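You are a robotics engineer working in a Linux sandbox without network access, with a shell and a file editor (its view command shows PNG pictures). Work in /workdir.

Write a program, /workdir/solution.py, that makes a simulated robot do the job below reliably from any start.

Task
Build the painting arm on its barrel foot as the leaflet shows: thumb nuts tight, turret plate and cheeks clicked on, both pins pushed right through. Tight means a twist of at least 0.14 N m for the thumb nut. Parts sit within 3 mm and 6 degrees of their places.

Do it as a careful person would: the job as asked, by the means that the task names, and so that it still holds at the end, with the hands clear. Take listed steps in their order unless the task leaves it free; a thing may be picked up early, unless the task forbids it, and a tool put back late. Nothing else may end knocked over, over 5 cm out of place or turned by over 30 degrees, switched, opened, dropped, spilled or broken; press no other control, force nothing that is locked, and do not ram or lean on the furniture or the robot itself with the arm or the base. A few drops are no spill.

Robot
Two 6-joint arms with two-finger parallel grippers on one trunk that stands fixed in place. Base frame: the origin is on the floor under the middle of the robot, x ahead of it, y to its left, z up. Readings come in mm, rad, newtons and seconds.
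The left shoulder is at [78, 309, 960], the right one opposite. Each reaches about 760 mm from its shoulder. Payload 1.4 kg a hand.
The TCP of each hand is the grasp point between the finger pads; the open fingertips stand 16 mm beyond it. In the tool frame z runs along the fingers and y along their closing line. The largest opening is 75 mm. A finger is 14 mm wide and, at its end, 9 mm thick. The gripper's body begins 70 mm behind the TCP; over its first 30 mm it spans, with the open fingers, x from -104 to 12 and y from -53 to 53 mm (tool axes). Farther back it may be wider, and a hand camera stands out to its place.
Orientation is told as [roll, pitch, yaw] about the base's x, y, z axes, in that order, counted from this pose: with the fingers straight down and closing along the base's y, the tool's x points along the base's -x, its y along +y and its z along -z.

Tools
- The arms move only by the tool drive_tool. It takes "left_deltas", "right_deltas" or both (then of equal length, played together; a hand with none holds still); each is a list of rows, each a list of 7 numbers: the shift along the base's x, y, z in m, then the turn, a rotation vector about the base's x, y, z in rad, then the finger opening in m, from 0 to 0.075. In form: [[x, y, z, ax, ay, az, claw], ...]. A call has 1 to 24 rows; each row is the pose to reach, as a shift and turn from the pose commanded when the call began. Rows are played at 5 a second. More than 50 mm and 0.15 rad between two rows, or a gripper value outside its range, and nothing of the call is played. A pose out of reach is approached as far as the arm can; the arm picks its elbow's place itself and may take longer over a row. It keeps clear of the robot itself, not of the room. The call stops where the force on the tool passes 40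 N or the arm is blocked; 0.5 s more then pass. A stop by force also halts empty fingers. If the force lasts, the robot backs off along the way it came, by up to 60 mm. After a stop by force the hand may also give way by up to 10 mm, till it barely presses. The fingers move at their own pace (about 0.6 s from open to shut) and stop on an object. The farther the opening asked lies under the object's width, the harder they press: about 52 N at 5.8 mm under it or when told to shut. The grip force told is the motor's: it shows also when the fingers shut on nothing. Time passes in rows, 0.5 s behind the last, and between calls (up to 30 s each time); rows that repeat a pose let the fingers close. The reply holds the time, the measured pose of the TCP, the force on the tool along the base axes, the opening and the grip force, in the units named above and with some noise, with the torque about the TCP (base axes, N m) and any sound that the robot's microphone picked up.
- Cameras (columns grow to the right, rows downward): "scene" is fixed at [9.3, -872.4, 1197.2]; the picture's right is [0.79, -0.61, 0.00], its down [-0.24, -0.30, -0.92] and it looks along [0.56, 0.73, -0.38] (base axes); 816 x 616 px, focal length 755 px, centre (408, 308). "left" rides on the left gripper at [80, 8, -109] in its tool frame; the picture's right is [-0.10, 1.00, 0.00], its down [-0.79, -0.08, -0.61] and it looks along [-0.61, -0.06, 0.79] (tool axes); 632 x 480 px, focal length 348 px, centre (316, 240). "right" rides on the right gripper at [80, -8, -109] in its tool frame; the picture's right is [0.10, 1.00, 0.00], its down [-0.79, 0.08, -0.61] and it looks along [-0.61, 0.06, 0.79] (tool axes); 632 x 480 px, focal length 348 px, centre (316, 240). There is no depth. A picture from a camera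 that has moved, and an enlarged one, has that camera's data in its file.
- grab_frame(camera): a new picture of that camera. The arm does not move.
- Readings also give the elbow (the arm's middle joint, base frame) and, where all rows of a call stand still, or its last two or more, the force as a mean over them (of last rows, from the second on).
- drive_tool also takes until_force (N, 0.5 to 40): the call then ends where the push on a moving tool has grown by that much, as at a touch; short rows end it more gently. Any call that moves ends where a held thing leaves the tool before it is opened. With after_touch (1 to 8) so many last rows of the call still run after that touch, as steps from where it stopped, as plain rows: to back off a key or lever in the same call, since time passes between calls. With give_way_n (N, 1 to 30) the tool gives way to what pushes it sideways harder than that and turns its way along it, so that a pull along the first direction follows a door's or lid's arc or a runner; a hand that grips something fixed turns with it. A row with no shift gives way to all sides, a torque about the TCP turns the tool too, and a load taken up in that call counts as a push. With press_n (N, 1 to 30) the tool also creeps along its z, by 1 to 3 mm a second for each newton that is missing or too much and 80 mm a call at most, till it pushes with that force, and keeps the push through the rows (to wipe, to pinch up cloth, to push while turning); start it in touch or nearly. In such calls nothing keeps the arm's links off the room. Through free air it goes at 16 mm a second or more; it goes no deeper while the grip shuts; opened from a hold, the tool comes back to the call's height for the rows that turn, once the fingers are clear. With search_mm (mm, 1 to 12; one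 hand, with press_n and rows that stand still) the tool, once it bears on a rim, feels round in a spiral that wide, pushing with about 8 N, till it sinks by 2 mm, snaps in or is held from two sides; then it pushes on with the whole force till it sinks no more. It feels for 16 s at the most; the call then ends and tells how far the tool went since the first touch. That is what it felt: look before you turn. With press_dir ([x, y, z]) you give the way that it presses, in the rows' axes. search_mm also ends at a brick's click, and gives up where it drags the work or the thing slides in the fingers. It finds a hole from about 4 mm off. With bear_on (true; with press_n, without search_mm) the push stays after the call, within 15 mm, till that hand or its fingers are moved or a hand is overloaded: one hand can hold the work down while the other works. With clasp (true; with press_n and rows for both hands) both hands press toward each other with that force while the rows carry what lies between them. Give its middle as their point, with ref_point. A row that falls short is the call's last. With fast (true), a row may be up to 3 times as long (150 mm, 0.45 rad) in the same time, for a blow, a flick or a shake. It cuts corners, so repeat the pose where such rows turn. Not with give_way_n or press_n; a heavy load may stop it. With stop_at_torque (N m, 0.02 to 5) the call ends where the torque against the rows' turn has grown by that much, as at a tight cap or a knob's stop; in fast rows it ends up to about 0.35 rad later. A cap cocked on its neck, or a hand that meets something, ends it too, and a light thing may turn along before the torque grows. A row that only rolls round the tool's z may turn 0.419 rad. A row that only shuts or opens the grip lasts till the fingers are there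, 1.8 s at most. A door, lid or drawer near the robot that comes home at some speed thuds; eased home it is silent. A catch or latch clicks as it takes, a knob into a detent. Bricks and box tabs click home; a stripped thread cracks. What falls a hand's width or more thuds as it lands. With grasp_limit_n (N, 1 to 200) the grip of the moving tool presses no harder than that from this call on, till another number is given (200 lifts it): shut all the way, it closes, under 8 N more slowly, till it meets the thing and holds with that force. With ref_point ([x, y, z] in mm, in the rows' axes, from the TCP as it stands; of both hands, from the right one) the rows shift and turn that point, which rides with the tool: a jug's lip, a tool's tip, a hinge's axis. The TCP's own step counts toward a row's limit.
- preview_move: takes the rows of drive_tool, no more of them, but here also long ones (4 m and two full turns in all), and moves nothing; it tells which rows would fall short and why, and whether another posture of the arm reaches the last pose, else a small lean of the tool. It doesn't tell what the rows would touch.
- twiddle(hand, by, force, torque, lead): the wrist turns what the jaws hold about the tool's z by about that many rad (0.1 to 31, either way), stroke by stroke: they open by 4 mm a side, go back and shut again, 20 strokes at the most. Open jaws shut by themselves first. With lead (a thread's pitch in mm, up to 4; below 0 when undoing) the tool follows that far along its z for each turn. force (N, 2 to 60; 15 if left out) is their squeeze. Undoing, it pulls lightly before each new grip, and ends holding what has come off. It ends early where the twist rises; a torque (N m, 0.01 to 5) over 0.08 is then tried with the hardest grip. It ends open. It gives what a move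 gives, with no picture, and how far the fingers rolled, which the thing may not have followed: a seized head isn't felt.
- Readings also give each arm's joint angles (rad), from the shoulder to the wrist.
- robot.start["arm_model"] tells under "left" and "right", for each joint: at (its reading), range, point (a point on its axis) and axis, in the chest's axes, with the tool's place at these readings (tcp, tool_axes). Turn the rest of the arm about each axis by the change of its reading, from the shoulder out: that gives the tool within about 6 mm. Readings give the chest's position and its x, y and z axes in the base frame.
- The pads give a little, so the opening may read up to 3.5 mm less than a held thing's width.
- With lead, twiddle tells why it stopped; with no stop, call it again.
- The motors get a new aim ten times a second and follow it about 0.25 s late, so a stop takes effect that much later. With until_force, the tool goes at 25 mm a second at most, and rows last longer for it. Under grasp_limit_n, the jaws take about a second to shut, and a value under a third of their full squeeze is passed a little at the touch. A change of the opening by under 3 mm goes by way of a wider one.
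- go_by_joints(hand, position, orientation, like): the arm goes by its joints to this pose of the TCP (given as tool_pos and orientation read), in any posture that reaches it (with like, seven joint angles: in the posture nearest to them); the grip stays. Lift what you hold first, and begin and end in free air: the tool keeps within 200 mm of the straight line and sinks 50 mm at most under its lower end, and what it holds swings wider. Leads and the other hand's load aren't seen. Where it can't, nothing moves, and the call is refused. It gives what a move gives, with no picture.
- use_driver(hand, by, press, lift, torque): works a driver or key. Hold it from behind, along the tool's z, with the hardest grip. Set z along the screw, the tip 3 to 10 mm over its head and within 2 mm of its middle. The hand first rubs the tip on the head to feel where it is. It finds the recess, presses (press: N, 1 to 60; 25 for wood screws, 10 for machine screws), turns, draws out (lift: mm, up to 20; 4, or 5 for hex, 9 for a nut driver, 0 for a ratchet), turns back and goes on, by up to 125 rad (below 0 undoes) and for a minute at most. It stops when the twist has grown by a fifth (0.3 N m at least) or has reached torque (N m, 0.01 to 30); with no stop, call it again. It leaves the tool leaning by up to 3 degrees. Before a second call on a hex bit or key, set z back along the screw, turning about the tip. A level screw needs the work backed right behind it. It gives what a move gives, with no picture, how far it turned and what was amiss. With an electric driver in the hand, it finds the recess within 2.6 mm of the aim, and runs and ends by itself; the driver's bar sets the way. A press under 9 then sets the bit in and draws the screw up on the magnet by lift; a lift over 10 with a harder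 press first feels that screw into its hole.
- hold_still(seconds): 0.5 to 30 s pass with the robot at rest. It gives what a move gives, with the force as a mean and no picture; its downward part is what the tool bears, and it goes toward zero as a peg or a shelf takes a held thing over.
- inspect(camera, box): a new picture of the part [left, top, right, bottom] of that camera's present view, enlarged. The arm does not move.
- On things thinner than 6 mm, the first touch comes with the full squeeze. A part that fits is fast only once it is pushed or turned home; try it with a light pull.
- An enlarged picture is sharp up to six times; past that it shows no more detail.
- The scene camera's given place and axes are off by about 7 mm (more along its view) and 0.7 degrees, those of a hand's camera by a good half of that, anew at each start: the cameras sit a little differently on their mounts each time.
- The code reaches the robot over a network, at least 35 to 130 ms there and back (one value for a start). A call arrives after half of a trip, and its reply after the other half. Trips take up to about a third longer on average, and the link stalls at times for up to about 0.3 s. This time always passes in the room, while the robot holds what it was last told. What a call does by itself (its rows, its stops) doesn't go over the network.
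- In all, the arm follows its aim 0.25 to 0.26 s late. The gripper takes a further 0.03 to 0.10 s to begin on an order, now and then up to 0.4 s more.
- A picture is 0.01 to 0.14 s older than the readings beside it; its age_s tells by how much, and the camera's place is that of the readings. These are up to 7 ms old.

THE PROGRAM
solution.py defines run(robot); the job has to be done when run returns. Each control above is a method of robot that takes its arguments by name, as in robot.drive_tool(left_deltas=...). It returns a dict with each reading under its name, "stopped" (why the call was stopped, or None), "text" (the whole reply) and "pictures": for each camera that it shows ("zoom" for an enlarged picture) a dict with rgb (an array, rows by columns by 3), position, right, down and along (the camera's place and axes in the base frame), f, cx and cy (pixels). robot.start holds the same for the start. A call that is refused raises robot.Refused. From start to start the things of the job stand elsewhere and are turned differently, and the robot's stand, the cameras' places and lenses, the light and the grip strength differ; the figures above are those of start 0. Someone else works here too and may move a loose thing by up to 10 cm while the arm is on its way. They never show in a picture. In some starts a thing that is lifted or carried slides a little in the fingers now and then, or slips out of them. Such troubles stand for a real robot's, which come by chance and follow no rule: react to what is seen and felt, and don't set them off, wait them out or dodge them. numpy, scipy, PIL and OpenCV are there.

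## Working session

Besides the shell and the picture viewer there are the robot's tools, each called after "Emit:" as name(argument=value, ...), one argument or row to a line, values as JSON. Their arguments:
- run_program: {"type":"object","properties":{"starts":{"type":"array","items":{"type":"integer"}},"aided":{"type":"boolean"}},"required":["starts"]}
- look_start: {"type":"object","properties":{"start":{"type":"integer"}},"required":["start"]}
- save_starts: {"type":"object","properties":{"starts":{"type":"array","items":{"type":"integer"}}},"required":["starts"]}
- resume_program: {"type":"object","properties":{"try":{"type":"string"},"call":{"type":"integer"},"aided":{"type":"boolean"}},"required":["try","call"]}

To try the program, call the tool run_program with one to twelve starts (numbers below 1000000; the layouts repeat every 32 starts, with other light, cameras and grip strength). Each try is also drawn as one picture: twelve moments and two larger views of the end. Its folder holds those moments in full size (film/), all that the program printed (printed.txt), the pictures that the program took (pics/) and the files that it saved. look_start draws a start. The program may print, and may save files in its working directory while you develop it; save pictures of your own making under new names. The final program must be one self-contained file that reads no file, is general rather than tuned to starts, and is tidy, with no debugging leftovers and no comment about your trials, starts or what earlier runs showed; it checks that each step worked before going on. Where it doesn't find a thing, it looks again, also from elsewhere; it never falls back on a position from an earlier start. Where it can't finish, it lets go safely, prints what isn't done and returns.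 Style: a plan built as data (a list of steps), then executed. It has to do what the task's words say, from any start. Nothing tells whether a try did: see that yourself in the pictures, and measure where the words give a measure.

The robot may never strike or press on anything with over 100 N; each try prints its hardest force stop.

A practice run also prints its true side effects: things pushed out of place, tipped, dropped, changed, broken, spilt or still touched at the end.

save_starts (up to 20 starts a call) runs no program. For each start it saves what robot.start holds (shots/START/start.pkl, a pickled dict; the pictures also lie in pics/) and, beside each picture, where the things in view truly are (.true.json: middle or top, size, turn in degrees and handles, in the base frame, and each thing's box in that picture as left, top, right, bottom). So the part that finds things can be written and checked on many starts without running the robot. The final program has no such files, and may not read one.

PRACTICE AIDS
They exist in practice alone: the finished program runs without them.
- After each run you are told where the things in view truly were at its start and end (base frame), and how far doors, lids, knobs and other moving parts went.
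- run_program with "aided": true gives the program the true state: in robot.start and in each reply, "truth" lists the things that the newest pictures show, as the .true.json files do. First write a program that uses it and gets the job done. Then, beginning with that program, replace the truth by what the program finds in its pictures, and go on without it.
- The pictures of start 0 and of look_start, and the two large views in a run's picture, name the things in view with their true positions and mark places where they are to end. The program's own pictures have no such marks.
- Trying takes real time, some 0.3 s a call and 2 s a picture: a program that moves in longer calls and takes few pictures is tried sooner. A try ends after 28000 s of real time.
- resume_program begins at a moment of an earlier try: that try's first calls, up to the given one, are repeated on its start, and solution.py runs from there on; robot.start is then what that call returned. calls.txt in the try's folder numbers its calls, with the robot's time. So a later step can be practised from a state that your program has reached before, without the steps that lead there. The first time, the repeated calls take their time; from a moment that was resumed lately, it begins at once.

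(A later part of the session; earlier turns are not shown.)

```bash
cd /workdir && wc -l src/*.py && ls dev && cat solution.py && cat dev/harness.py
```

```text
   116 src/00_geom.py
   147 src/10_shapes.py
   213 src/20_kit.py
   209 src/25_arm.py
   218 src/30_vision.py
   130 src/35_locate.py
   128 src/40_room.py
   183 src/45_find.py
   315 src/50_grasp.py
    43 src/55_plan.py
   228 src/60_bench.py
   115 src/65_scout.py
   518 src/70_build.py
  2563 total
__pycache__
body_D.pkl
cad.py
cam.py
dims.json
ed.py
err.pkl
err.py
fitcad.py
fitfinger.py
found_0.pkl
found_1.pkl
found_11.pkl
found_12.pkl
found_13.pkl
found_15.pkl
found_2.pkl
found_3.pkl
found_5.pkl
found_6.pkl
found_9.pkl
g1.py
g2.py
g3.py
harness.py
hb.py
kin.py
lg.sh
lib.py
loc0.py
loc1.py
loc2.py
mock.py
mode.json
ortho.py
ov.py
rp.py
s_body.py
s_finger.py
s_nut.py
s_stair.py
s_survey.py
scenes.pkl
sheet.py
show.py
t1.py
t_aim.py
t_aim2.py
t_body.py
t_body2.py
t_body3.py
t_col.py
t_droop.py
t_find.py
t_kal.py
t_leaf.py
t_mat.py
t_plan.py
t_rest.py
t_top.py
t_why.py
truth.py
txt.py
import sys
sys.path.insert(0,'/workdir/dev')
from harness import *
def run(robot):
    b,mode=begin(robot)
    try:
        if mode.get('script'): exec(open('/workdir/dev/'+mode['script']).read(),{**globals(),'b':b,'mode':mode})
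        else:
            lib.UPTO=mode.get("upto")
            b.build()
    except Exception: log(traceback.format_exc());print(traceback.format_exc()[-70:])
    log('END cpu',time.process_time())
"""Dev harness: logging robot, checkpoints, offline replay."""
import os
os.environ.setdefault('OMP_NUM_THREADS','1');os.environ.setdefault('OPENBLAS_NUM_THREADS','1')
import lib,pickle,time,io,json,traceback,glob
from lib import *
cv2.setNumThreads(1)
STATE=dict(n=0,t=0,f=None,t0=time.process_time(),ov=0,dir='.')
def fmt(x):
    if isinstance(x,(float,np.floating)): return '%.2f'%x
    if isinstance(x,np.ndarray) and x.shape==(6,): return '[%.1f %.1f %.1f|%.1f %.1f %.1f]'%(*x[:3],*(x[3:]/DEG))
    if isinstance(x,np.ndarray) and x.shape==(4,4): return fmt(gap(pose(),x))
    if isinstance(x,np.ndarray): return '['+' '.join('%.1f'%v for v in x.ravel())+']'
    if isinstance(x,(tuple,list)): return '('+' '.join(map(fmt,x))+')'
    return str(x)
def log(*a):
    if STATE['f'] is None: STATE['f']=open(STATE['dir']+'/log.txt','w')
    STATE['f'].write('%d '%STATE['n']+' '.join(map(fmt,a))+'\n');STATE['f'].flush()
def show(tag,views,bodies):
    os.makedirs(STATE['dir']+'/ov',exist_ok=True)
    for k,v in enumerate(views):
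        cv2.imwrite(STATE['dir']+'/ov/%04d_%s_%d.jpg'%(STATE['n'],tag.replace(' ','_'),k),draw(v,bodies,'%d %s'%(STATE['n'],tag))[...,::-1],[1,90])
lib.log=log;lib.show=show
NAMED={id(v):k for k,v in vars(lib).items() if isinstance(v,(Kind,Shape))}
NAMED.update({id(v.shape):k+'.shape' for k,v in vars(lib).items() if isinstance(v,Kind)})
NAMED.update({id(v):'PLAN[%d]'%k for k,v in enumerate(PLAN)});NAMED.update({id(v):'FINGERS[%d]'%k for k,v in FINGERS.items()})
NAMED.update({id(v):'LIMBS[%d]'%k for k,v in enumerate(LIMBS)})
def slim(d): return {k:v for k,v in d.items() if k not in('lifted','tint','mat','masks')}
def unslim(v,d): v.__dict__.update(d);v.masks={};v.lifted=cv2.GaussianBlur(LIFT[v.rgb],(0,0),0.7)
View.__getstate__=lambda s:slim(s.__dict__);View.__setstate__=unslim
class P(pickle.Pickler):
    def persistent_id(s,o): return 'None' if isinstance(o,(Logged,Replay)) else NAMED.get(id(o))
class U(pickle.Unpickler):
    def persistent_load(s,k): return eval(k,vars(lib))
def dump(o,path):
    with open(path,'wb') as f: P(f).dump(o)
def load(path): return U(open(path,'rb')).load()
def strip(r):
    r=dict(r);r['pictures']={k:{a:b for a,b in p.items() if a!='rgb'} for k,p in r.get('pictures',{}).items()};return r
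import hashlib
def key(r): return hashlib.md5(repr([r.get('time_s'),r.get('right_tool_pos'),r.get('left_force')]+[(k,p['rgb'][::9,::9].sum()) for k,p in r.get('pictures',{}).items()]).encode()).hexdigest()[:12]
class Logged:
    def __init__(s,robot,n=0):
        s.robot=robot;s.start=robot.start;s.Refused=robot.Refused;s.f=open('replies.pkl','wb');STATE['n']=n;s.truth=robot.start.get('truth',[])
        pickle.dump((n,'start',{},strip(s.start)),s.f)
    def __getattr__(s,name):
        def f(**k):
            STATE['n']+=1
            try: r=getattr(s.robot,name)(**k)
            except s.Refused as e: log('REFUSED',name,e);raise
            STATE['key']=key(r);pickle.dump((STATE['n'],name,k,strip(r)),s.f);s.f.flush();s.truth=r.get('truth',s.truth)
            if name not in('grab_frame','inspect'):
                extra=[l for l in r['text'].split('\n') if l.strip() and l.split(':')[0] not in r and 'picture' not in l[:12]]
                if extra or r['stopped']: log('  >',name,{a:b for a,b in k.items() if 'deltas' not in a},'STOP %s'%r['stopped'] if r['stopped'] else '',' / '.join(extra)[:420])
            return r
        return f
def replies(run):
    f=open(run+'/replies.pkl','rb');o=[]
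    while True:
        try: o.append(pickle.load(f))
        except EOFError: return o
@functools.cache
def pic_numbers(run):
    nums=sorted({int(os.path.basename(f).split('_')[0]) for f in glob.glob(run+'/pics/*.png')});calls=[x[0] for x in replies(run) if x[1] in('grab_frame','inspect')]
    return {0:0,**dict(zip(calls,nums[len(nums)-len(calls):]))}
def with_rgb(run,n,r):
    r=dict(r);r['pictures']={k:dict(p,rgb=cv2.imread(f'{run}/pics/{pic_numbers(run)[n]:03d}_{k}.png')[...,::-1].copy()) for k,p in r['pictures'].items()};return r
class Replay:
    Refused=KeyError
    def __init__(s,run,n=0):
        s.run=run;s.R={x[0]:x for x in replies(run)};STATE['n']=n;STATE['dir']='/workdir/view'
        if n==0: s.start=with_rgb(run,0,s.R[0][3])
    def __getattr__(s,name):
        def f(**k):
            STATE['n']+=1;n,nm,_,r=s.R[STATE['n']]
            if nm!=name: raise SystemExit(f'replay diverged at {n}: {nm} vs {name}')
            return with_rgb(s.run,n,r)
        return f
def checkpoint(b,tag=''):
    path='ck_%d_%s.pkl'%(STATE['n'],STATE.get('key'));dump(b,path);log('CHECKPOINT',tag,'cpu %.0f'%time.process_time())
lib.checkpoint=checkpoint
def resync(b,arm):
    if MODE.get('resync') and not getattr(arm,'synced',0) and not arm.load:
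        W=pose(arm.read[:3,3]-limb_poses(arm.side,arm.q)[3][:3,3])@arm.aim;arm.synced=1
        b.call('go_by_joints',hand=arm.hand,position=W[:3,3].round(1).tolist(),orientation=Rotation.from_matrix(W[:3,:3]@DOWN).as_euler('xyz').tolist())
lib.resync=resync;MODE={}
def begin(robot):
    """A fresh Builder, or the one of the checkpoint named in dev/mode.json when resumed."""
    mode=json.load(open('/workdir/dev/mode.json'));mode.update(mode.get(os.getcwd().split('start')[-1],{}));MODE.update(mode);lib.ONLY=mode.get('only');log(os.getcwd())
    if robot.start.get('time_s',1)==0: return Builder(Logged(robot)),mode
    f=sorted(glob.glob('/workdir/runs/*/ck_*_%s.pkl'%key(robot.start))) or glob.glob('/workdir/runs/%s*/ck_%d_*.pkl'%(mode['run'],mode['call']))
    b=load(f[-1]);b.robot=Logged(robot,int(os.path.basename(f[-1]).split('_')[1]));log('resumed',f[-1]);return b,mode
name_of=lib.name_of=lambda k:NAMED[id(k)]
```

```bash
cd /workdir && cat src/00_geom.py src/10_shapes.py src/20_kit.py
```

```text
import contextlib
import copy
import functools
import itertools
from dataclasses import dataclass, field

import cv2
import numpy as np
from scipy import ndimage
from scipy.linalg import block_diag
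from scipy.spatial import ConvexHull, cKDTree
from scipy.spatial.transform import Rotation

# ---------------------------------------------------------------- poses (mm, rad)

EX, EY, EZ = np.eye(3)
DEG = np.pi / 180
norm = np.linalg.norm


def vec(*values):
    return np.array(values, float)


def unit(v):
    return np.asarray(v, float) / np.maximum(norm(v, axis=-1, keepdims=True), 1e-9)


def rot(v):
    return cv2.Rodrigues(np.asarray(v, float))[0]


def rotvec(R):
    return Rotation.from_matrix(R).as_rotvec()


def rx(a):
    c, s = np.cos(a), np.sin(a)
    return np.array([[1, 0, 0], [0, c, -s], [0, s, c]])


def ry(a):
    c, s = np.cos(a), np.sin(a)
    return np.array([[c, 0, s], [0, 1, 0], [-s, 0, c]])


def rz(a):
    c, s = np.cos(a), np.sin(a)
    return np.array([[c, -s, 0], [s, c, 0], [0, 0, 1]])


def pose(p=(0, 0, 0), R=None):
    T = np.eye(4)
    T[:3, 3] = p
    if R is not None:
        T[:3, :3] = R
    return T


def inv(T):
    return pose(-T[:3, :3].T @ T[:3, 3], T[:3, :3].T)


def put(T, points):
    return np.asarray(points, float) @ T[:3, :3].T + T[:3, 3]


def shifted(T, shift):
    T = T.copy()
    T[..., :3, 3] += shift
    return T


def backed(T, distance):
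    """Tool poses drawn back along their fingers."""
    return shifted(T, -distance * T[..., :3, 2])


def nudged(T, step, pivot=None):
    """T turned by step[3:] about the pivot (its own origin if none), then shifted by step[:3]."""
    pivot = T[:3, 3] if pivot is None else pivot
    R = rot(step[3:])
    return pose(pivot + R @ (T[:3, 3] - pivot) + step[:3], R @ T[:3, :3])


def gap(A, B):
    """The shift and turn that lead from pose A to pose B."""
    return np.r_[B[:3, 3] - A[:3, 3], rotvec(B[:3, :3] @ A[:3, :3].T)]


def halfway(A, B):
    return nudged(A, gap(A, B) / 2)


def angle(a, b):
    return np.arccos(np.clip(unit(a) @ unit(b), -1, 1))


def aligning(a, b):
    """The least turn that brings direction a onto direction b."""
    return rot(unit(np.cross(a, b)) * angle(a, b))


def spread(shift, turn, R=None):
    """Covariance of a pose from its deviations in mm and degrees, along the axes R."""
    C = np.diag(np.r_[np.broadcast_to(shift, 3), np.broadcast_to(turn, 3) * DEG] ** 2)
    A = np.kron(np.eye(2), np.eye(3) if R is None else R)
    return A @ C @ A.T


def levered(cov, lever):
    """The covariance of a pose, taken about a point that lies so far from the one it refers to."""
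    A = np.block([[np.eye(3), np.cross(np.eye(3), lever).T], [np.zeros((3, 3)), np.eye(3)]])
    return A @ cov @ A.T


# ---------------------------------------------------------------- shapes

def rect(u0, u1, v0, v1):
    return [(u0, v0), (u1, v0), (u1, v1), (u0, v1)]


def circle(u, v, r, n=24, phase=0.0):
    a = phase + np.arange(n) * 2 * np.pi / n
    r = r * 2 / (1 + np.cos(np.pi / n)) if n > 16 else r
    return np.c_[u + r * np.cos(a), v + r * np.sin(a)]


def layer(outline, at, axis=2):
    """A flat outline set across the given axis."""
    return np.insert(np.asarray(outline, float), axis, at, axis=1)


def prism(outline, lo, hi, axis=2):
    return np.r_[layer(outline, lo, axis), layer(outline, hi, axis)]


def box(x0, x1, y0, y1, z0, z1):
    return prism(rect(x0, x1, y0, y1), z0, z1)


def turned(u, v, profile, axis=2, n=24):
    """A round body from (radius, height) pairs."""
    return np.vstack([layer(circle(u, v, r, n), at, axis) for r, at in profile])


def mark(outline, at, axis=2, side=1, weight=1.0):
    """A line on a flat face: the rim of a hole or a label."""
    return layer(outline, at, axis), side * np.eye(3)[axis], weight


class Solid:
    """A convex body."""

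    def __init__(self, points):
        hull = ConvexHull(points)
        self.corners = points[hull.vertices]
        planes = hull.equations[np.unique(hull.equations.round(4) + 0.0, axis=0, return_index=True)[1]]
        self.normals, self.offsets = planes[:, :3], planes[:, 3]
        self.centre = (points.min(0) + points.max(0)) / 2
        self.radius = norm(points - self.centre, axis=1).max()
        self.edges = []
        for i, neighbours in enumerate(hull.neighbors):
            for k, j in enumerate(neighbours):
                n1, n2 = hull.equations[i, :3], hull.equations[j, :3]
                if i < j and n1 @ n2 < 0.99995:
                    self.edges.append((*points[np.delete(hull.simplices[i], k)], n1, n2))

    def distance(self, points):
        """How far the points lie outside, at least (negative inside)."""
        return (points @ self.normals.T + self.offsets).max(-1)

    def hides(self, eye, points, swell):
        """Which of the lines of sight from the eye to the points pass through it."""
        rays = points - eye
        along = np.clip(rays @ (self.centre - eye) / (rays * rays).sum(1), 0, 1)
        hidden = norm(eye + along[:, None] * rays - self.centre, axis=1) < self.radius + max(swell, 0)
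        if hidden.any():
            rate = rays[hidden] @ self.normals.T
            rate[np.abs(rate) < 1e-9] = 1e-9
            t = -(self.normals @ eye + self.offsets - swell) / rate
            enter = np.where(rate < 0, t, 0).max(1).clip(0)
            hidden[hidden] = enter < np.minimum(np.where(rate > 0, t, 1).min(1), 1)
        return hidden


class Shape:
    """Convex bodies and the lines on them, sampled as points along the edges that a camera may see."""

    def __init__(self, bodies, marks=(), step=1.0):
        self.solids = [Solid(np.asarray(b, float)) for b in bodies]
        self.corners = np.vstack([s.corners for s in self.solids])
        self.centre = (self.corners.min(0) + self.corners.max(0)) / 2
        self.radius = norm(self.corners - self.centre, axis=1).max()
        lines = [(*e, k, 1.0) for k, s in enumerate(self.solids) for e in s.edges]
        lines += [(a, b, n, n, -1, w) for loop, n, w in marks for a, b in zip(loop, np.roll(loop, 1, 0))]
        a, b, n1, n2, owner, weight = (np.array(column) for column in zip(*lines))
        count = np.maximum(np.round(norm(b - a, axis=1) / step), 1).astype(int)
        line = np.repeat(np.arange(len(a)), count)
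        share = np.concatenate([(np.arange(n) + 0.5) / n for n in count])
        points = a[line] + share[:, None] * (b - a)[line]
        keep = ~self.seams(points, n1[line], n2[line], owner[line])
        line = line[keep]
        self.points, self.tangents, self.weights = points[keep], unit(b - a)[line], weight[line]
        self.n1, self.n2 = n1[line], n2[line]
        self.smooth = ((n1 * n2).sum(1) > 0.9)[line] & (owner[line] >= 0)
        self.hull = self.corners[ConvexHull(self.corners).vertices]

    def seams(self, points, n1, n2, owner):
        """Which edge points are buried in, or flush with, another of the bodies."""
        def inside(direction):
            found = np.zeros(len(points), bool)
            for k, solid in enumerate(self.solids):
                found |= (solid.distance(points + 0.2 * direction) < 0) & (owner != k)
            return found

        cos = (n1 * n2).sum(1, keepdims=True)
        t1, t2 = unit(cos * n1 - n2), unit(cos * n2 - n1)
        buried = inside(t1 + 0.4 * n1) & inside(t2 + 0.4 * n2)
        flush = [inside(-t - 0.4 * n) & ~inside(-t + 0.4 * n) for t, n in ((t1, n1), (t2, n2))]
        return (buried | flush[0] | flush[1]) & (owner >= 0)

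    def distance(self, points):
        return np.min([solid.distance(points) for solid in self.solids], 0)

    @functools.cache
    def cover(self, step):
        """Points all over its surface, about a step apart."""
        clouds = [self.points]
        for solid in self.solids:
            lows, highs = solid.corners.min(0), solid.corners.max(0)
            ticks = [np.linspace(a, b, int((b - a) / step) + 2) for a, b in zip(lows, highs)]
            lattice = np.stack(np.meshgrid(*ticks), -1).reshape(-1, 3)
            heights = lattice @ solid.normals.T + solid.offsets
            clouds.append(lattice - heights.max(1, keepdims=True) * solid.normals[heights.argmax(1)])
        points = np.vstack(clouds)
        points = points[np.abs(self.distance(points)) < 0.3]
        return np.r_[self.hull, points[np.unique(np.round(points / step), axis=0, return_index=True)[1]]]


def placed(bodies, swell=-0.06):
    """The convex pieces of (shape, pose) bodies, as obstacles to sight: (solid, pose into its frame, swell)."""
    return [(solid, back, swell) for shape, T in bodies for back in [inv(T)] for solid in shape.solids]


def before(obstacles, eye, centre, radius):
    """Those obstacles that may hide some of a ball from the eye."""
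    if not obstacles:
        return []
    backs, middles, radii = (np.array(column) for column in zip(*[(b, s.centre, s.radius) for s, b, _ in obstacles]))
    middles = np.einsum("kji,kj->ki", backs[:, :3, :3], middles - backs[:, :3, 3])
    along = np.clip((middles - eye) @ (centre - eye) / norm(centre - eye) ** 2, 0, 1)
    near = norm(eye + along[:, None] * (centre - eye) - middles, axis=1) < radii + along * radius + 2
    return [o for o in itertools.compress(obstacles, near) if o[0].hides(put(o[1], eye), put(o[1], [centre]), radius)[0]]


def hidden_by(obstacles, eye, points):
    hidden = np.zeros(len(points), bool)
    for solid, back, swell in obstacles:
        hidden |= solid.hides(put(back, eye), put(back, points), swell)
    return hidden


# ---------------------------------------------------------------- the kit
# Places are in the mat's frame: its origin is on the mat under the barrel's middle, its axes lie as the
# robot's do. Each part's own frame is turned as it is in the finished arm.

RANDOM = np.random.default_rng(0)
MAT_HEIGHT, TABLE, TABLE_EDGE = 752.0, -12.0, -214.0
MAKESHIFT = 1.0


def mirrored(body, *axes):
    bodies = [np.asarray(body, float)]
    for axis in axes:
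        bodies += [b * np.where(np.arange(b.shape[1]) == axis, -1, 1) for b in bodies]
    return bodies


def through(outline, lo, hi, axis=2):
    return [mark(outline, lo, axis, -1), mark(outline, hi, axis, 1)]


def turns(count, axis=EZ):
    return [pose(R=rot(axis * 2 * np.pi * k / count)) for k in range(count)]


def either_way_up(variants, height):
    return variants + [pose((0, 0, height), rx(np.pi)) @ V for V in variants]


def across(axis, width, *points, cost=0.0):
    """Grips as (point between the pads, closing axis, width, cost), the better ones first."""
    return [(vec(*p), axis, width, cost + 0.1 * k) for k, p in enumerate(points)]


def at_a_pinch(axis, width, *points):
    """Grips that only serve to get a part out of an awkward place."""
    return across(axis, width, *points, cost=MAKESHIFT)


class Kind:
    """A sort of part: its shape, colour, grips, and the turns that leave it looking the same."""

    def __init__(self, colour, bodies, marks, grips, variants=None, step=1.0, tinted=slice(None)):
        self.colour, self.grips, self.variants = colour, grips, variants or turns(1)
        self.shape = Shape(bodies, marks, step)
        inside = RANDOM.uniform(self.shape.corners.min(0), self.shape.corners.max(0), (900, 3))
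        inside = inside[self.shape.distance(inside) < -0.5][:150]
        in_colour = np.min([solid.distance(inside) for solid in self.shape.solids[tinted]], 0) < 0
        self.tinted, self.untinted = inside[in_colour], inside[~in_colour]
        self.tinted_corners = np.vstack([solid.corners for solid in self.shape.solids[tinted]])
        self.flips = []
        for axis in (0 * EX, EX, EY, EZ):
            flip = nudged(pose(), np.r_[0, 0, 0, np.pi * axis], self.shape.centre)
            if not any(np.allclose((known @ V)[:3, :3], flip[:3, :3]) for known in self.flips for V in self.variants):
                self.flips.append(flip)
        volumes = [ConvexHull(s.corners).volume for s in self.shape.solids]
        self.middle, self.bulk = np.average([s.corners.mean(0) for s in self.shape.solids], 0, volumes), sum(volumes)

    def symmetry(self, T):
        """In how many turns about the vertical it looks the same when it lies so."""
        return sum(angle(T[2, :3], T[2, :3] @ V[:3, :3]) < 0.01 for V in self.variants)

    def rests(self):
        """The ways it can lie on a level at z = 0, each with the lean that would tip it."""
        hull, rests, downs = ConvexHull(self.shape.corners), [], []
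        for plane in np.unique(hull.equations.round(3) + 0.0, axis=0):
            T = pose(R=aligning(plane[:3], -EZ) if plane[2] < 0.999 else rx(np.pi))
            corners = put(T, self.shape.corners) - put(T, self.middle)
            height = -corners[:, 2].min()
            foot = corners[corners[:, 2] < 0.3 - height, :2]
            lean = np.arctan2(-ConvexHull(foot, qhull_options="QJ").equations[:, 2].max(), height)
            if lean > 4 * DEG and not any(angle(V[:3, :3] @ plane[:3], d) < 0.14 for d in downs for V in self.variants):
                downs.append(plane[:3])
                rests.append((shifted(T, height * EZ - put(T, self.middle)), lean))
        return rests


def pin(colour, length):
    head = prism(circle(0, 0, 7.55, 8, np.pi / 8), -12, 0, 0)
    shaft = turned(0, 0, [(3, 0), (3, length - 2.4), (1.4, length)], 0)
    grips = across(EY, 14, (-7, 0, 0), (-9, 0, 0))
    return Kind(colour, [head, shaft], [], grips, turns(8, EX), 0.8, slice(1))


def forearm():
    def bar(*outline):
        return prism(outline, -3.85, 3.85, 0)

    bodies = [box(-9.85, 9.85, 16.1, 57.7, -16.7, 11.9), bar(*rect(-12.35, 12.35, -11.8, 10.1)),
              bar((12.35, 10.1), (16.1, 10.1), (16.1, -16.7), (13.4, -16.7), (12.35, -15.7)),
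              bar((-12.35, 10.1), (-16.9, 10.1), (-51.9, 8.3), (-51.9, -13.1), (-16.9, -16.7), (-13.4, -16.7),
                  (-12.35, -15.7)),
              bar((-51.9, 2.1), (-93.8, 2.1), (-93.8, -8.7), (-51.9, -13.1)),
              bar((-89.85, 2.1), (-77.95, 2.1), (-77.95, 20.5), (-79, 21.6), (-88.8, 21.6), (-89.85, 20.5))]
    marks = through(circle(0, 0, 3.25), -3.85, 3.85, 0) + through(rect(22, 52.2, -8.9, 5.3), -9.85, 9.85, 0)
    grips = (across(EX, 20, (0, 26, 3), (0, 37, 0), (0, 48, 0)) + across(EX, 8, (0, -26, 2), (0, -40, 0))
             + across(EZ, 28.6, (0, 26, -2.4), (0, 37, -2.4), (0, 48, -2.4), (3, 30, -2.4), (-3, 30, -2.4))
             + across(EZ, 22, (0, 0, -0.85)) + at_a_pinch(EZ, 26, (0, -28, -2.9), (2, -28, -2.9), (-2, -28, -2.9))
             + at_a_pinch(EZ, 24, (0, -42, -2.6), (2, -42, -2.6), (-2, -42, -2.6)) + at_a_pinch(EX, 8, (0, -60, -3))
             + at_a_pinch(EY, 12, (0, -83.9, 14), (0, -83.9, 18), (3, -83.9, 14), (-3, -83.9, 14)))
    return Kind("red", bodies, marks, grips, tinted=slice(1))


@dataclass(eq=False)
class Part:
    """One part: its pose, the covariance of that, and its pose in the tool's frame while it is held."""
    kind: Kind
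    T: np.ndarray
    cov: np.ndarray | None
    in_hand: np.ndarray | None = None
    settling: np.ndarray | None = None    # the pose in the hand that it may yet turn to, if it is held askew
    clarity: float = 0.0    # how well the fixed camera last showed it there
    handled: bool = False
    stuck: bool = False
    clicked: bool = False

    @property
    def shape(self):
        return self.kind.shape

    @property
    def centre(self):
        return put(self.T, self.shape.centre)


SERVO = Kind(
    "red",
    [box(-9.85, 9.85, -9.9, 29.9, 30.4, 39.1), box(-9.85, 9.85, -16.9, 36.9, 28, 30.4),
     box(-9.85, 9.85, -9.9, 29.9, 0, 28), turned(0, 0, [(5.5, 39.1), (5.5, 50.9)]),
     np.r_[box(-3.85, 3.85, -3.85, 3.85, 50.9, 58.2), layer(rect(-2.65, 2.65, -2.65, 2.65), 59.8)]],
    through(rect(-5.2, 24.9, 6.6, 20.9), -9.85, 9.85, 0),
    across(EX, 20, (0, 12, 35), (0, 12, 37), (0, 22, 35), (0, 0, 35), (0, 10, 24)) + across(EY, 40, (0, 10, 18))
    + at_a_pinch(EY, 53.8, (0, 10, 30)) + at_a_pinch(EY, 40, (0, 10, 39), (0, 10, 10)) + at_a_pinch(EX, 20, (0, 10, 10))
    + at_a_pinch(EZ, 39.1, (0, 21, 19.5), (4, 21, 19.5), (-4, 21, 19.5)),
    tinted=slice(2))
BATTERY = Kind(
    "orange", [box(-13, 13, -8.45, 8.45, 0, 45.9), *mirrored(turned(6.4, 0, [(2.95, 45.9), (2.95, 48.3)]), 0)],
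    [mark(rect(-10, 10, 23.3, 35), s * 8.45, 1, s, 0.4) for s in (1, -1)],
    across(EX, 26, (0, 0, 36), (0, 0, 40), (0, 0, 28)) + across(EY, 17, (0, 0, 36), (0, 0, 40), (0, 0, 28))
    + at_a_pinch(EX, 26, (0, 2, 22), (0, 2, 12)) + at_a_pinch(EY, 17, (4, 0, 22), (4, 0, 12))
    + at_a_pinch(EZ, 48.3, (0, 0, 24.15), (3, 0, 24.15), (0, 3, 24.15)),
    turns(2), tinted=slice(1))
SPACER = Kind("white", [turned(0, 0, [(7.45, 0), (7.45, 11.9)])], through(circle(0, 0, 3.35), 0, 11.9),
              across(EY, 15, (0, 0, 6), (0, 0, 8)) + at_a_pinch(EZ, 12, (0, 0, 6)),
              either_way_up(turns(24), 11.9), 0.7)
BRIDGE = Kind(
    "white", [prism(np.vstack(mirrored([(52.95, 11.9), (45, 19.9)], 0, 1)), 0, 4.9)],
    [m for x, r in ((-42, 3.6), (0, 6.4), (42, 3.6)) for m in through(circle(x, 0, r), 0, 4.9)],
    across(EY, 40, *[(s * x, 0, z) for x in (23, 28, 34) for z in (2.5, 5) for s in (1, -1)]),
    either_way_up(turns(2), 4.9))
NUT = Kind("brass", [turned(0, 0, [(9.65, 3), (9.65, 13)]), turned(0, 0, [(7.5, 0), (7.5, 3)])],
           through(circle(0, 0, 3.35), 0, 13), across(EY, 19.5, (0, 0, 8), (0, 0, 10)) + at_a_pinch(EZ, 13, (0, 0, 6.5)),
           turns(24), 0.8)
RING = Kind("green", [turned(0, 0, [(21.9, 0), (21.9, 5.9)], n=32)], through(circle(0, 0, 6.05), 0, 5.9),
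            across(EY, 44, (0, 0, 3), (0, 0, 4.5)), either_way_up(turns(24), 5.9))
TURRET = Kind(
    "wood",
    [prism(np.vstack(mirrored([(28.5, -9.7), (24.2, -20.15), (16.1, -28.2), (5.7, -32.5), (28.5, 22.6),
                               (24.2, 33.05), (16.1, 41.15), (5.7, 45.5)], 0)), 0, 9.9)],
    [*through(rect(-4.05, 4.05, -4.05, 4.05), 0, 9.9), mark(rect(-8.4, 8.4, 12.1, 36.9), 9.9, weight=0.5),
     *[mark(slot, 9.9, weight=0.5) for slot in mirrored(rect(11.8, 18.4, 12.1, 36.9), 0)]],
    across(EX, 57, (0, 19, 6), (0, 21, 6), (0, 19, 9), (0, 6, 6))
    + [(vec(0, 6.5, z), rz(side * a * DEG)[:, 0], 57 + 21 * np.sin(a * DEG), a / 45)
       for a in (22.5, 45) for side in (1, -1) for z in (5, 8)])
CHEEK = Kind(
    "dark", [prism(np.vstack(mirrored([(17.95, 9.9), (17.95, 31.9), (8.9, 53.9)], 0)), -2.9, 2.9, 0),
             box(-2.9, 2.9, -12, 12, 0, 9.9)],
    through(circle(0, 41.8, 3.35), -2.9, 2.9, 0),
    across(EY, 36, (0, 0, 23), (0, 0, 27)) + across(EX, 6, (0, 0, 44), (0, 0, 48)), turns(2))
LINK = Kind(
    "dark", [box(-11.8, 11.8, -11.8, 11.8, 6, 88), box(-8, 8, -11.8, 11.8, 0, 6),
             *mirrored(prism([(4.25, 88), (11.8, 88), (11.8, 114), (5.1, 114), (4.25, 113)], -11.8, 11.8, 1), 0)],
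    [m for o in (circle(0, 38.2, 3.25), circle(0, 100.2, 3.25), rect(-7.2, 7.2, 56.8, 83.3))
     for m in through(o, -11.8, 11.8, 0)],
    across(EY, 24, (0, 0, 98), (0, 0, 106), (0, 0, 78)) + across(EX, 24, (0, 0, 98), (0, 0, 106), (0, 0, 78)),
    turns(2))
SHOULDER_PIN, ELBOW_PIN, FOREARM = pin("brass", 44), pin("white", 32), forearm()
BLOCK = Kind(
    "wood", [box(-15.95, 15.95, -26.95, 28.95, 0, 21.8)],
    [mark(rect(-12.1, 12.1, 11.6, 24.5), 21.8), *through(rect(-4.2, 4.2, -6.2, 6.2), 0, 21.8),
     *through(circle(0, -18, 4.2), 0, 21.8)],
    across(EX, 32, (0, 0, 12), (0, 0, 16), (0, -12, 13), (0, 12, 13), (0, 0, 7))
    + across(EY, 56, (0, 1, 15), (0, 1, 11), (5, 1, 13), (-5, 1, 13), (10, 1, 13), (-10, 1, 13))
    + across(EZ, 22, (0, -9, 11), (8, -9, 11), (-8, -9, 11)))
WRIST_SERVO = Kind(
    "blue", [box(-11.35, 11.35, -6, 6, 0, 22.4), box(-15.8, 15.8, -6, 6, 16, 18.2),
             turned(5.55, 0, [(5.8, 22.4), (5.8, 26.5)]), turned(5.55, 0, [(2.4, 26.5), (2.4, 29.9)])],
    [], across(EY, 12, (1, 0, 20), (1, 0, 22), (0, 0, 14)) + across(EX, 22.7, (0, 0, 9), (0, 0, 6))
    + across(EX, 31.6, (0, 0, 17), (0, 2, 17), (0, -2, 17), cost=0.5) + at_a_pinch(EY, 12, (0, 0, 6), (6, 0, 11), (-6, 0, 11))
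    + at_a_pinch(EZ, 29.9, (5, 0, 15)) + at_a_pinch(EZ, 22.4, (-10, 0, 11.2), (-10, 2, 11.2), (-10, -2, 11.2)),
    step=0.7, tinted=slice(3))
BRUSH = Kind("pink", [turned(0, 0, [(6.45, 0), (6.45, 21.9)]), turned(0, 0, [(3.5, 0), (3.5, -60), (1, -68)])], [],
             across(EY, 13, (0, 0, 12), (0, 0, 15)), turns(24), tinted=slice(1))

BARREL = Kind(
    "dark",
    [turned(0, 0, zip((54, 57.4, 59.5, 59, 55.7), np.linspace(6, 46, 5)), n=64),
     *mirrored(turned(42, 0, [(2.95, 46), (2.95, 74.5), (2, 76.2)]), 0), box(-62, 62, -62, 62, 0, 5.9)],
    [mark(rect(-11.55, 11.55, -11.5, 31.5), 46), mark(rect(-14.5, 14.5, -43.4, -23.8), 46)], [], step=1.5)
MAT = Shape(
    [box(-179.8, 119.8, -359.8, 319.8, TABLE, 0), *mirrored(box(46.6, 70.2, 62.3, 70.2, 0, 7.8), 0, 1),
     *mirrored(box(62.3, 70.2, 46.6, 62.3, 0, 7.8), 0, 1), box(61.6, 98.4, -338.4, -301.6, 0, 19.6),
     box(-91.4, -68.6, -321.4, -298.6, 0, 69.8), box(67.1, 92.9, -159.7, -126.1, 0, 5.6),
     box(67.1, 92.9, -254, -246, 0, 12.3), *[box(x - 9.5, x + 9.5, 261.4, 298.6, 0, 10.5) for x in (-5, 70)]],
    step=2.5)
STANDS = Shape(
    [box(-140, -132, y - 4, y + 4, 0, 8) for y in (-130, -190)]
    + [box(-98, -90, -137, -123, 0, 15), box(-110, -102, -197, -183, 0, 15), box(-65, -5, 115, 135, 0, 8),
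       box(-42, -18, 193, 217, 0, 8), box(52, 88, 160, 214, 0, 8)], step=2.5)
CLOTH = Shape([np.r_[layer(rect(160, 420, 280, 580), TABLE), layer(rect(200, 380, 350, 540), 130)]], step=12)
LEAFLET = Shape([prism([(0, TABLE), (105, 250), (260, 250), (260, TABLE)], -520, 280, 1)], step=50)
```

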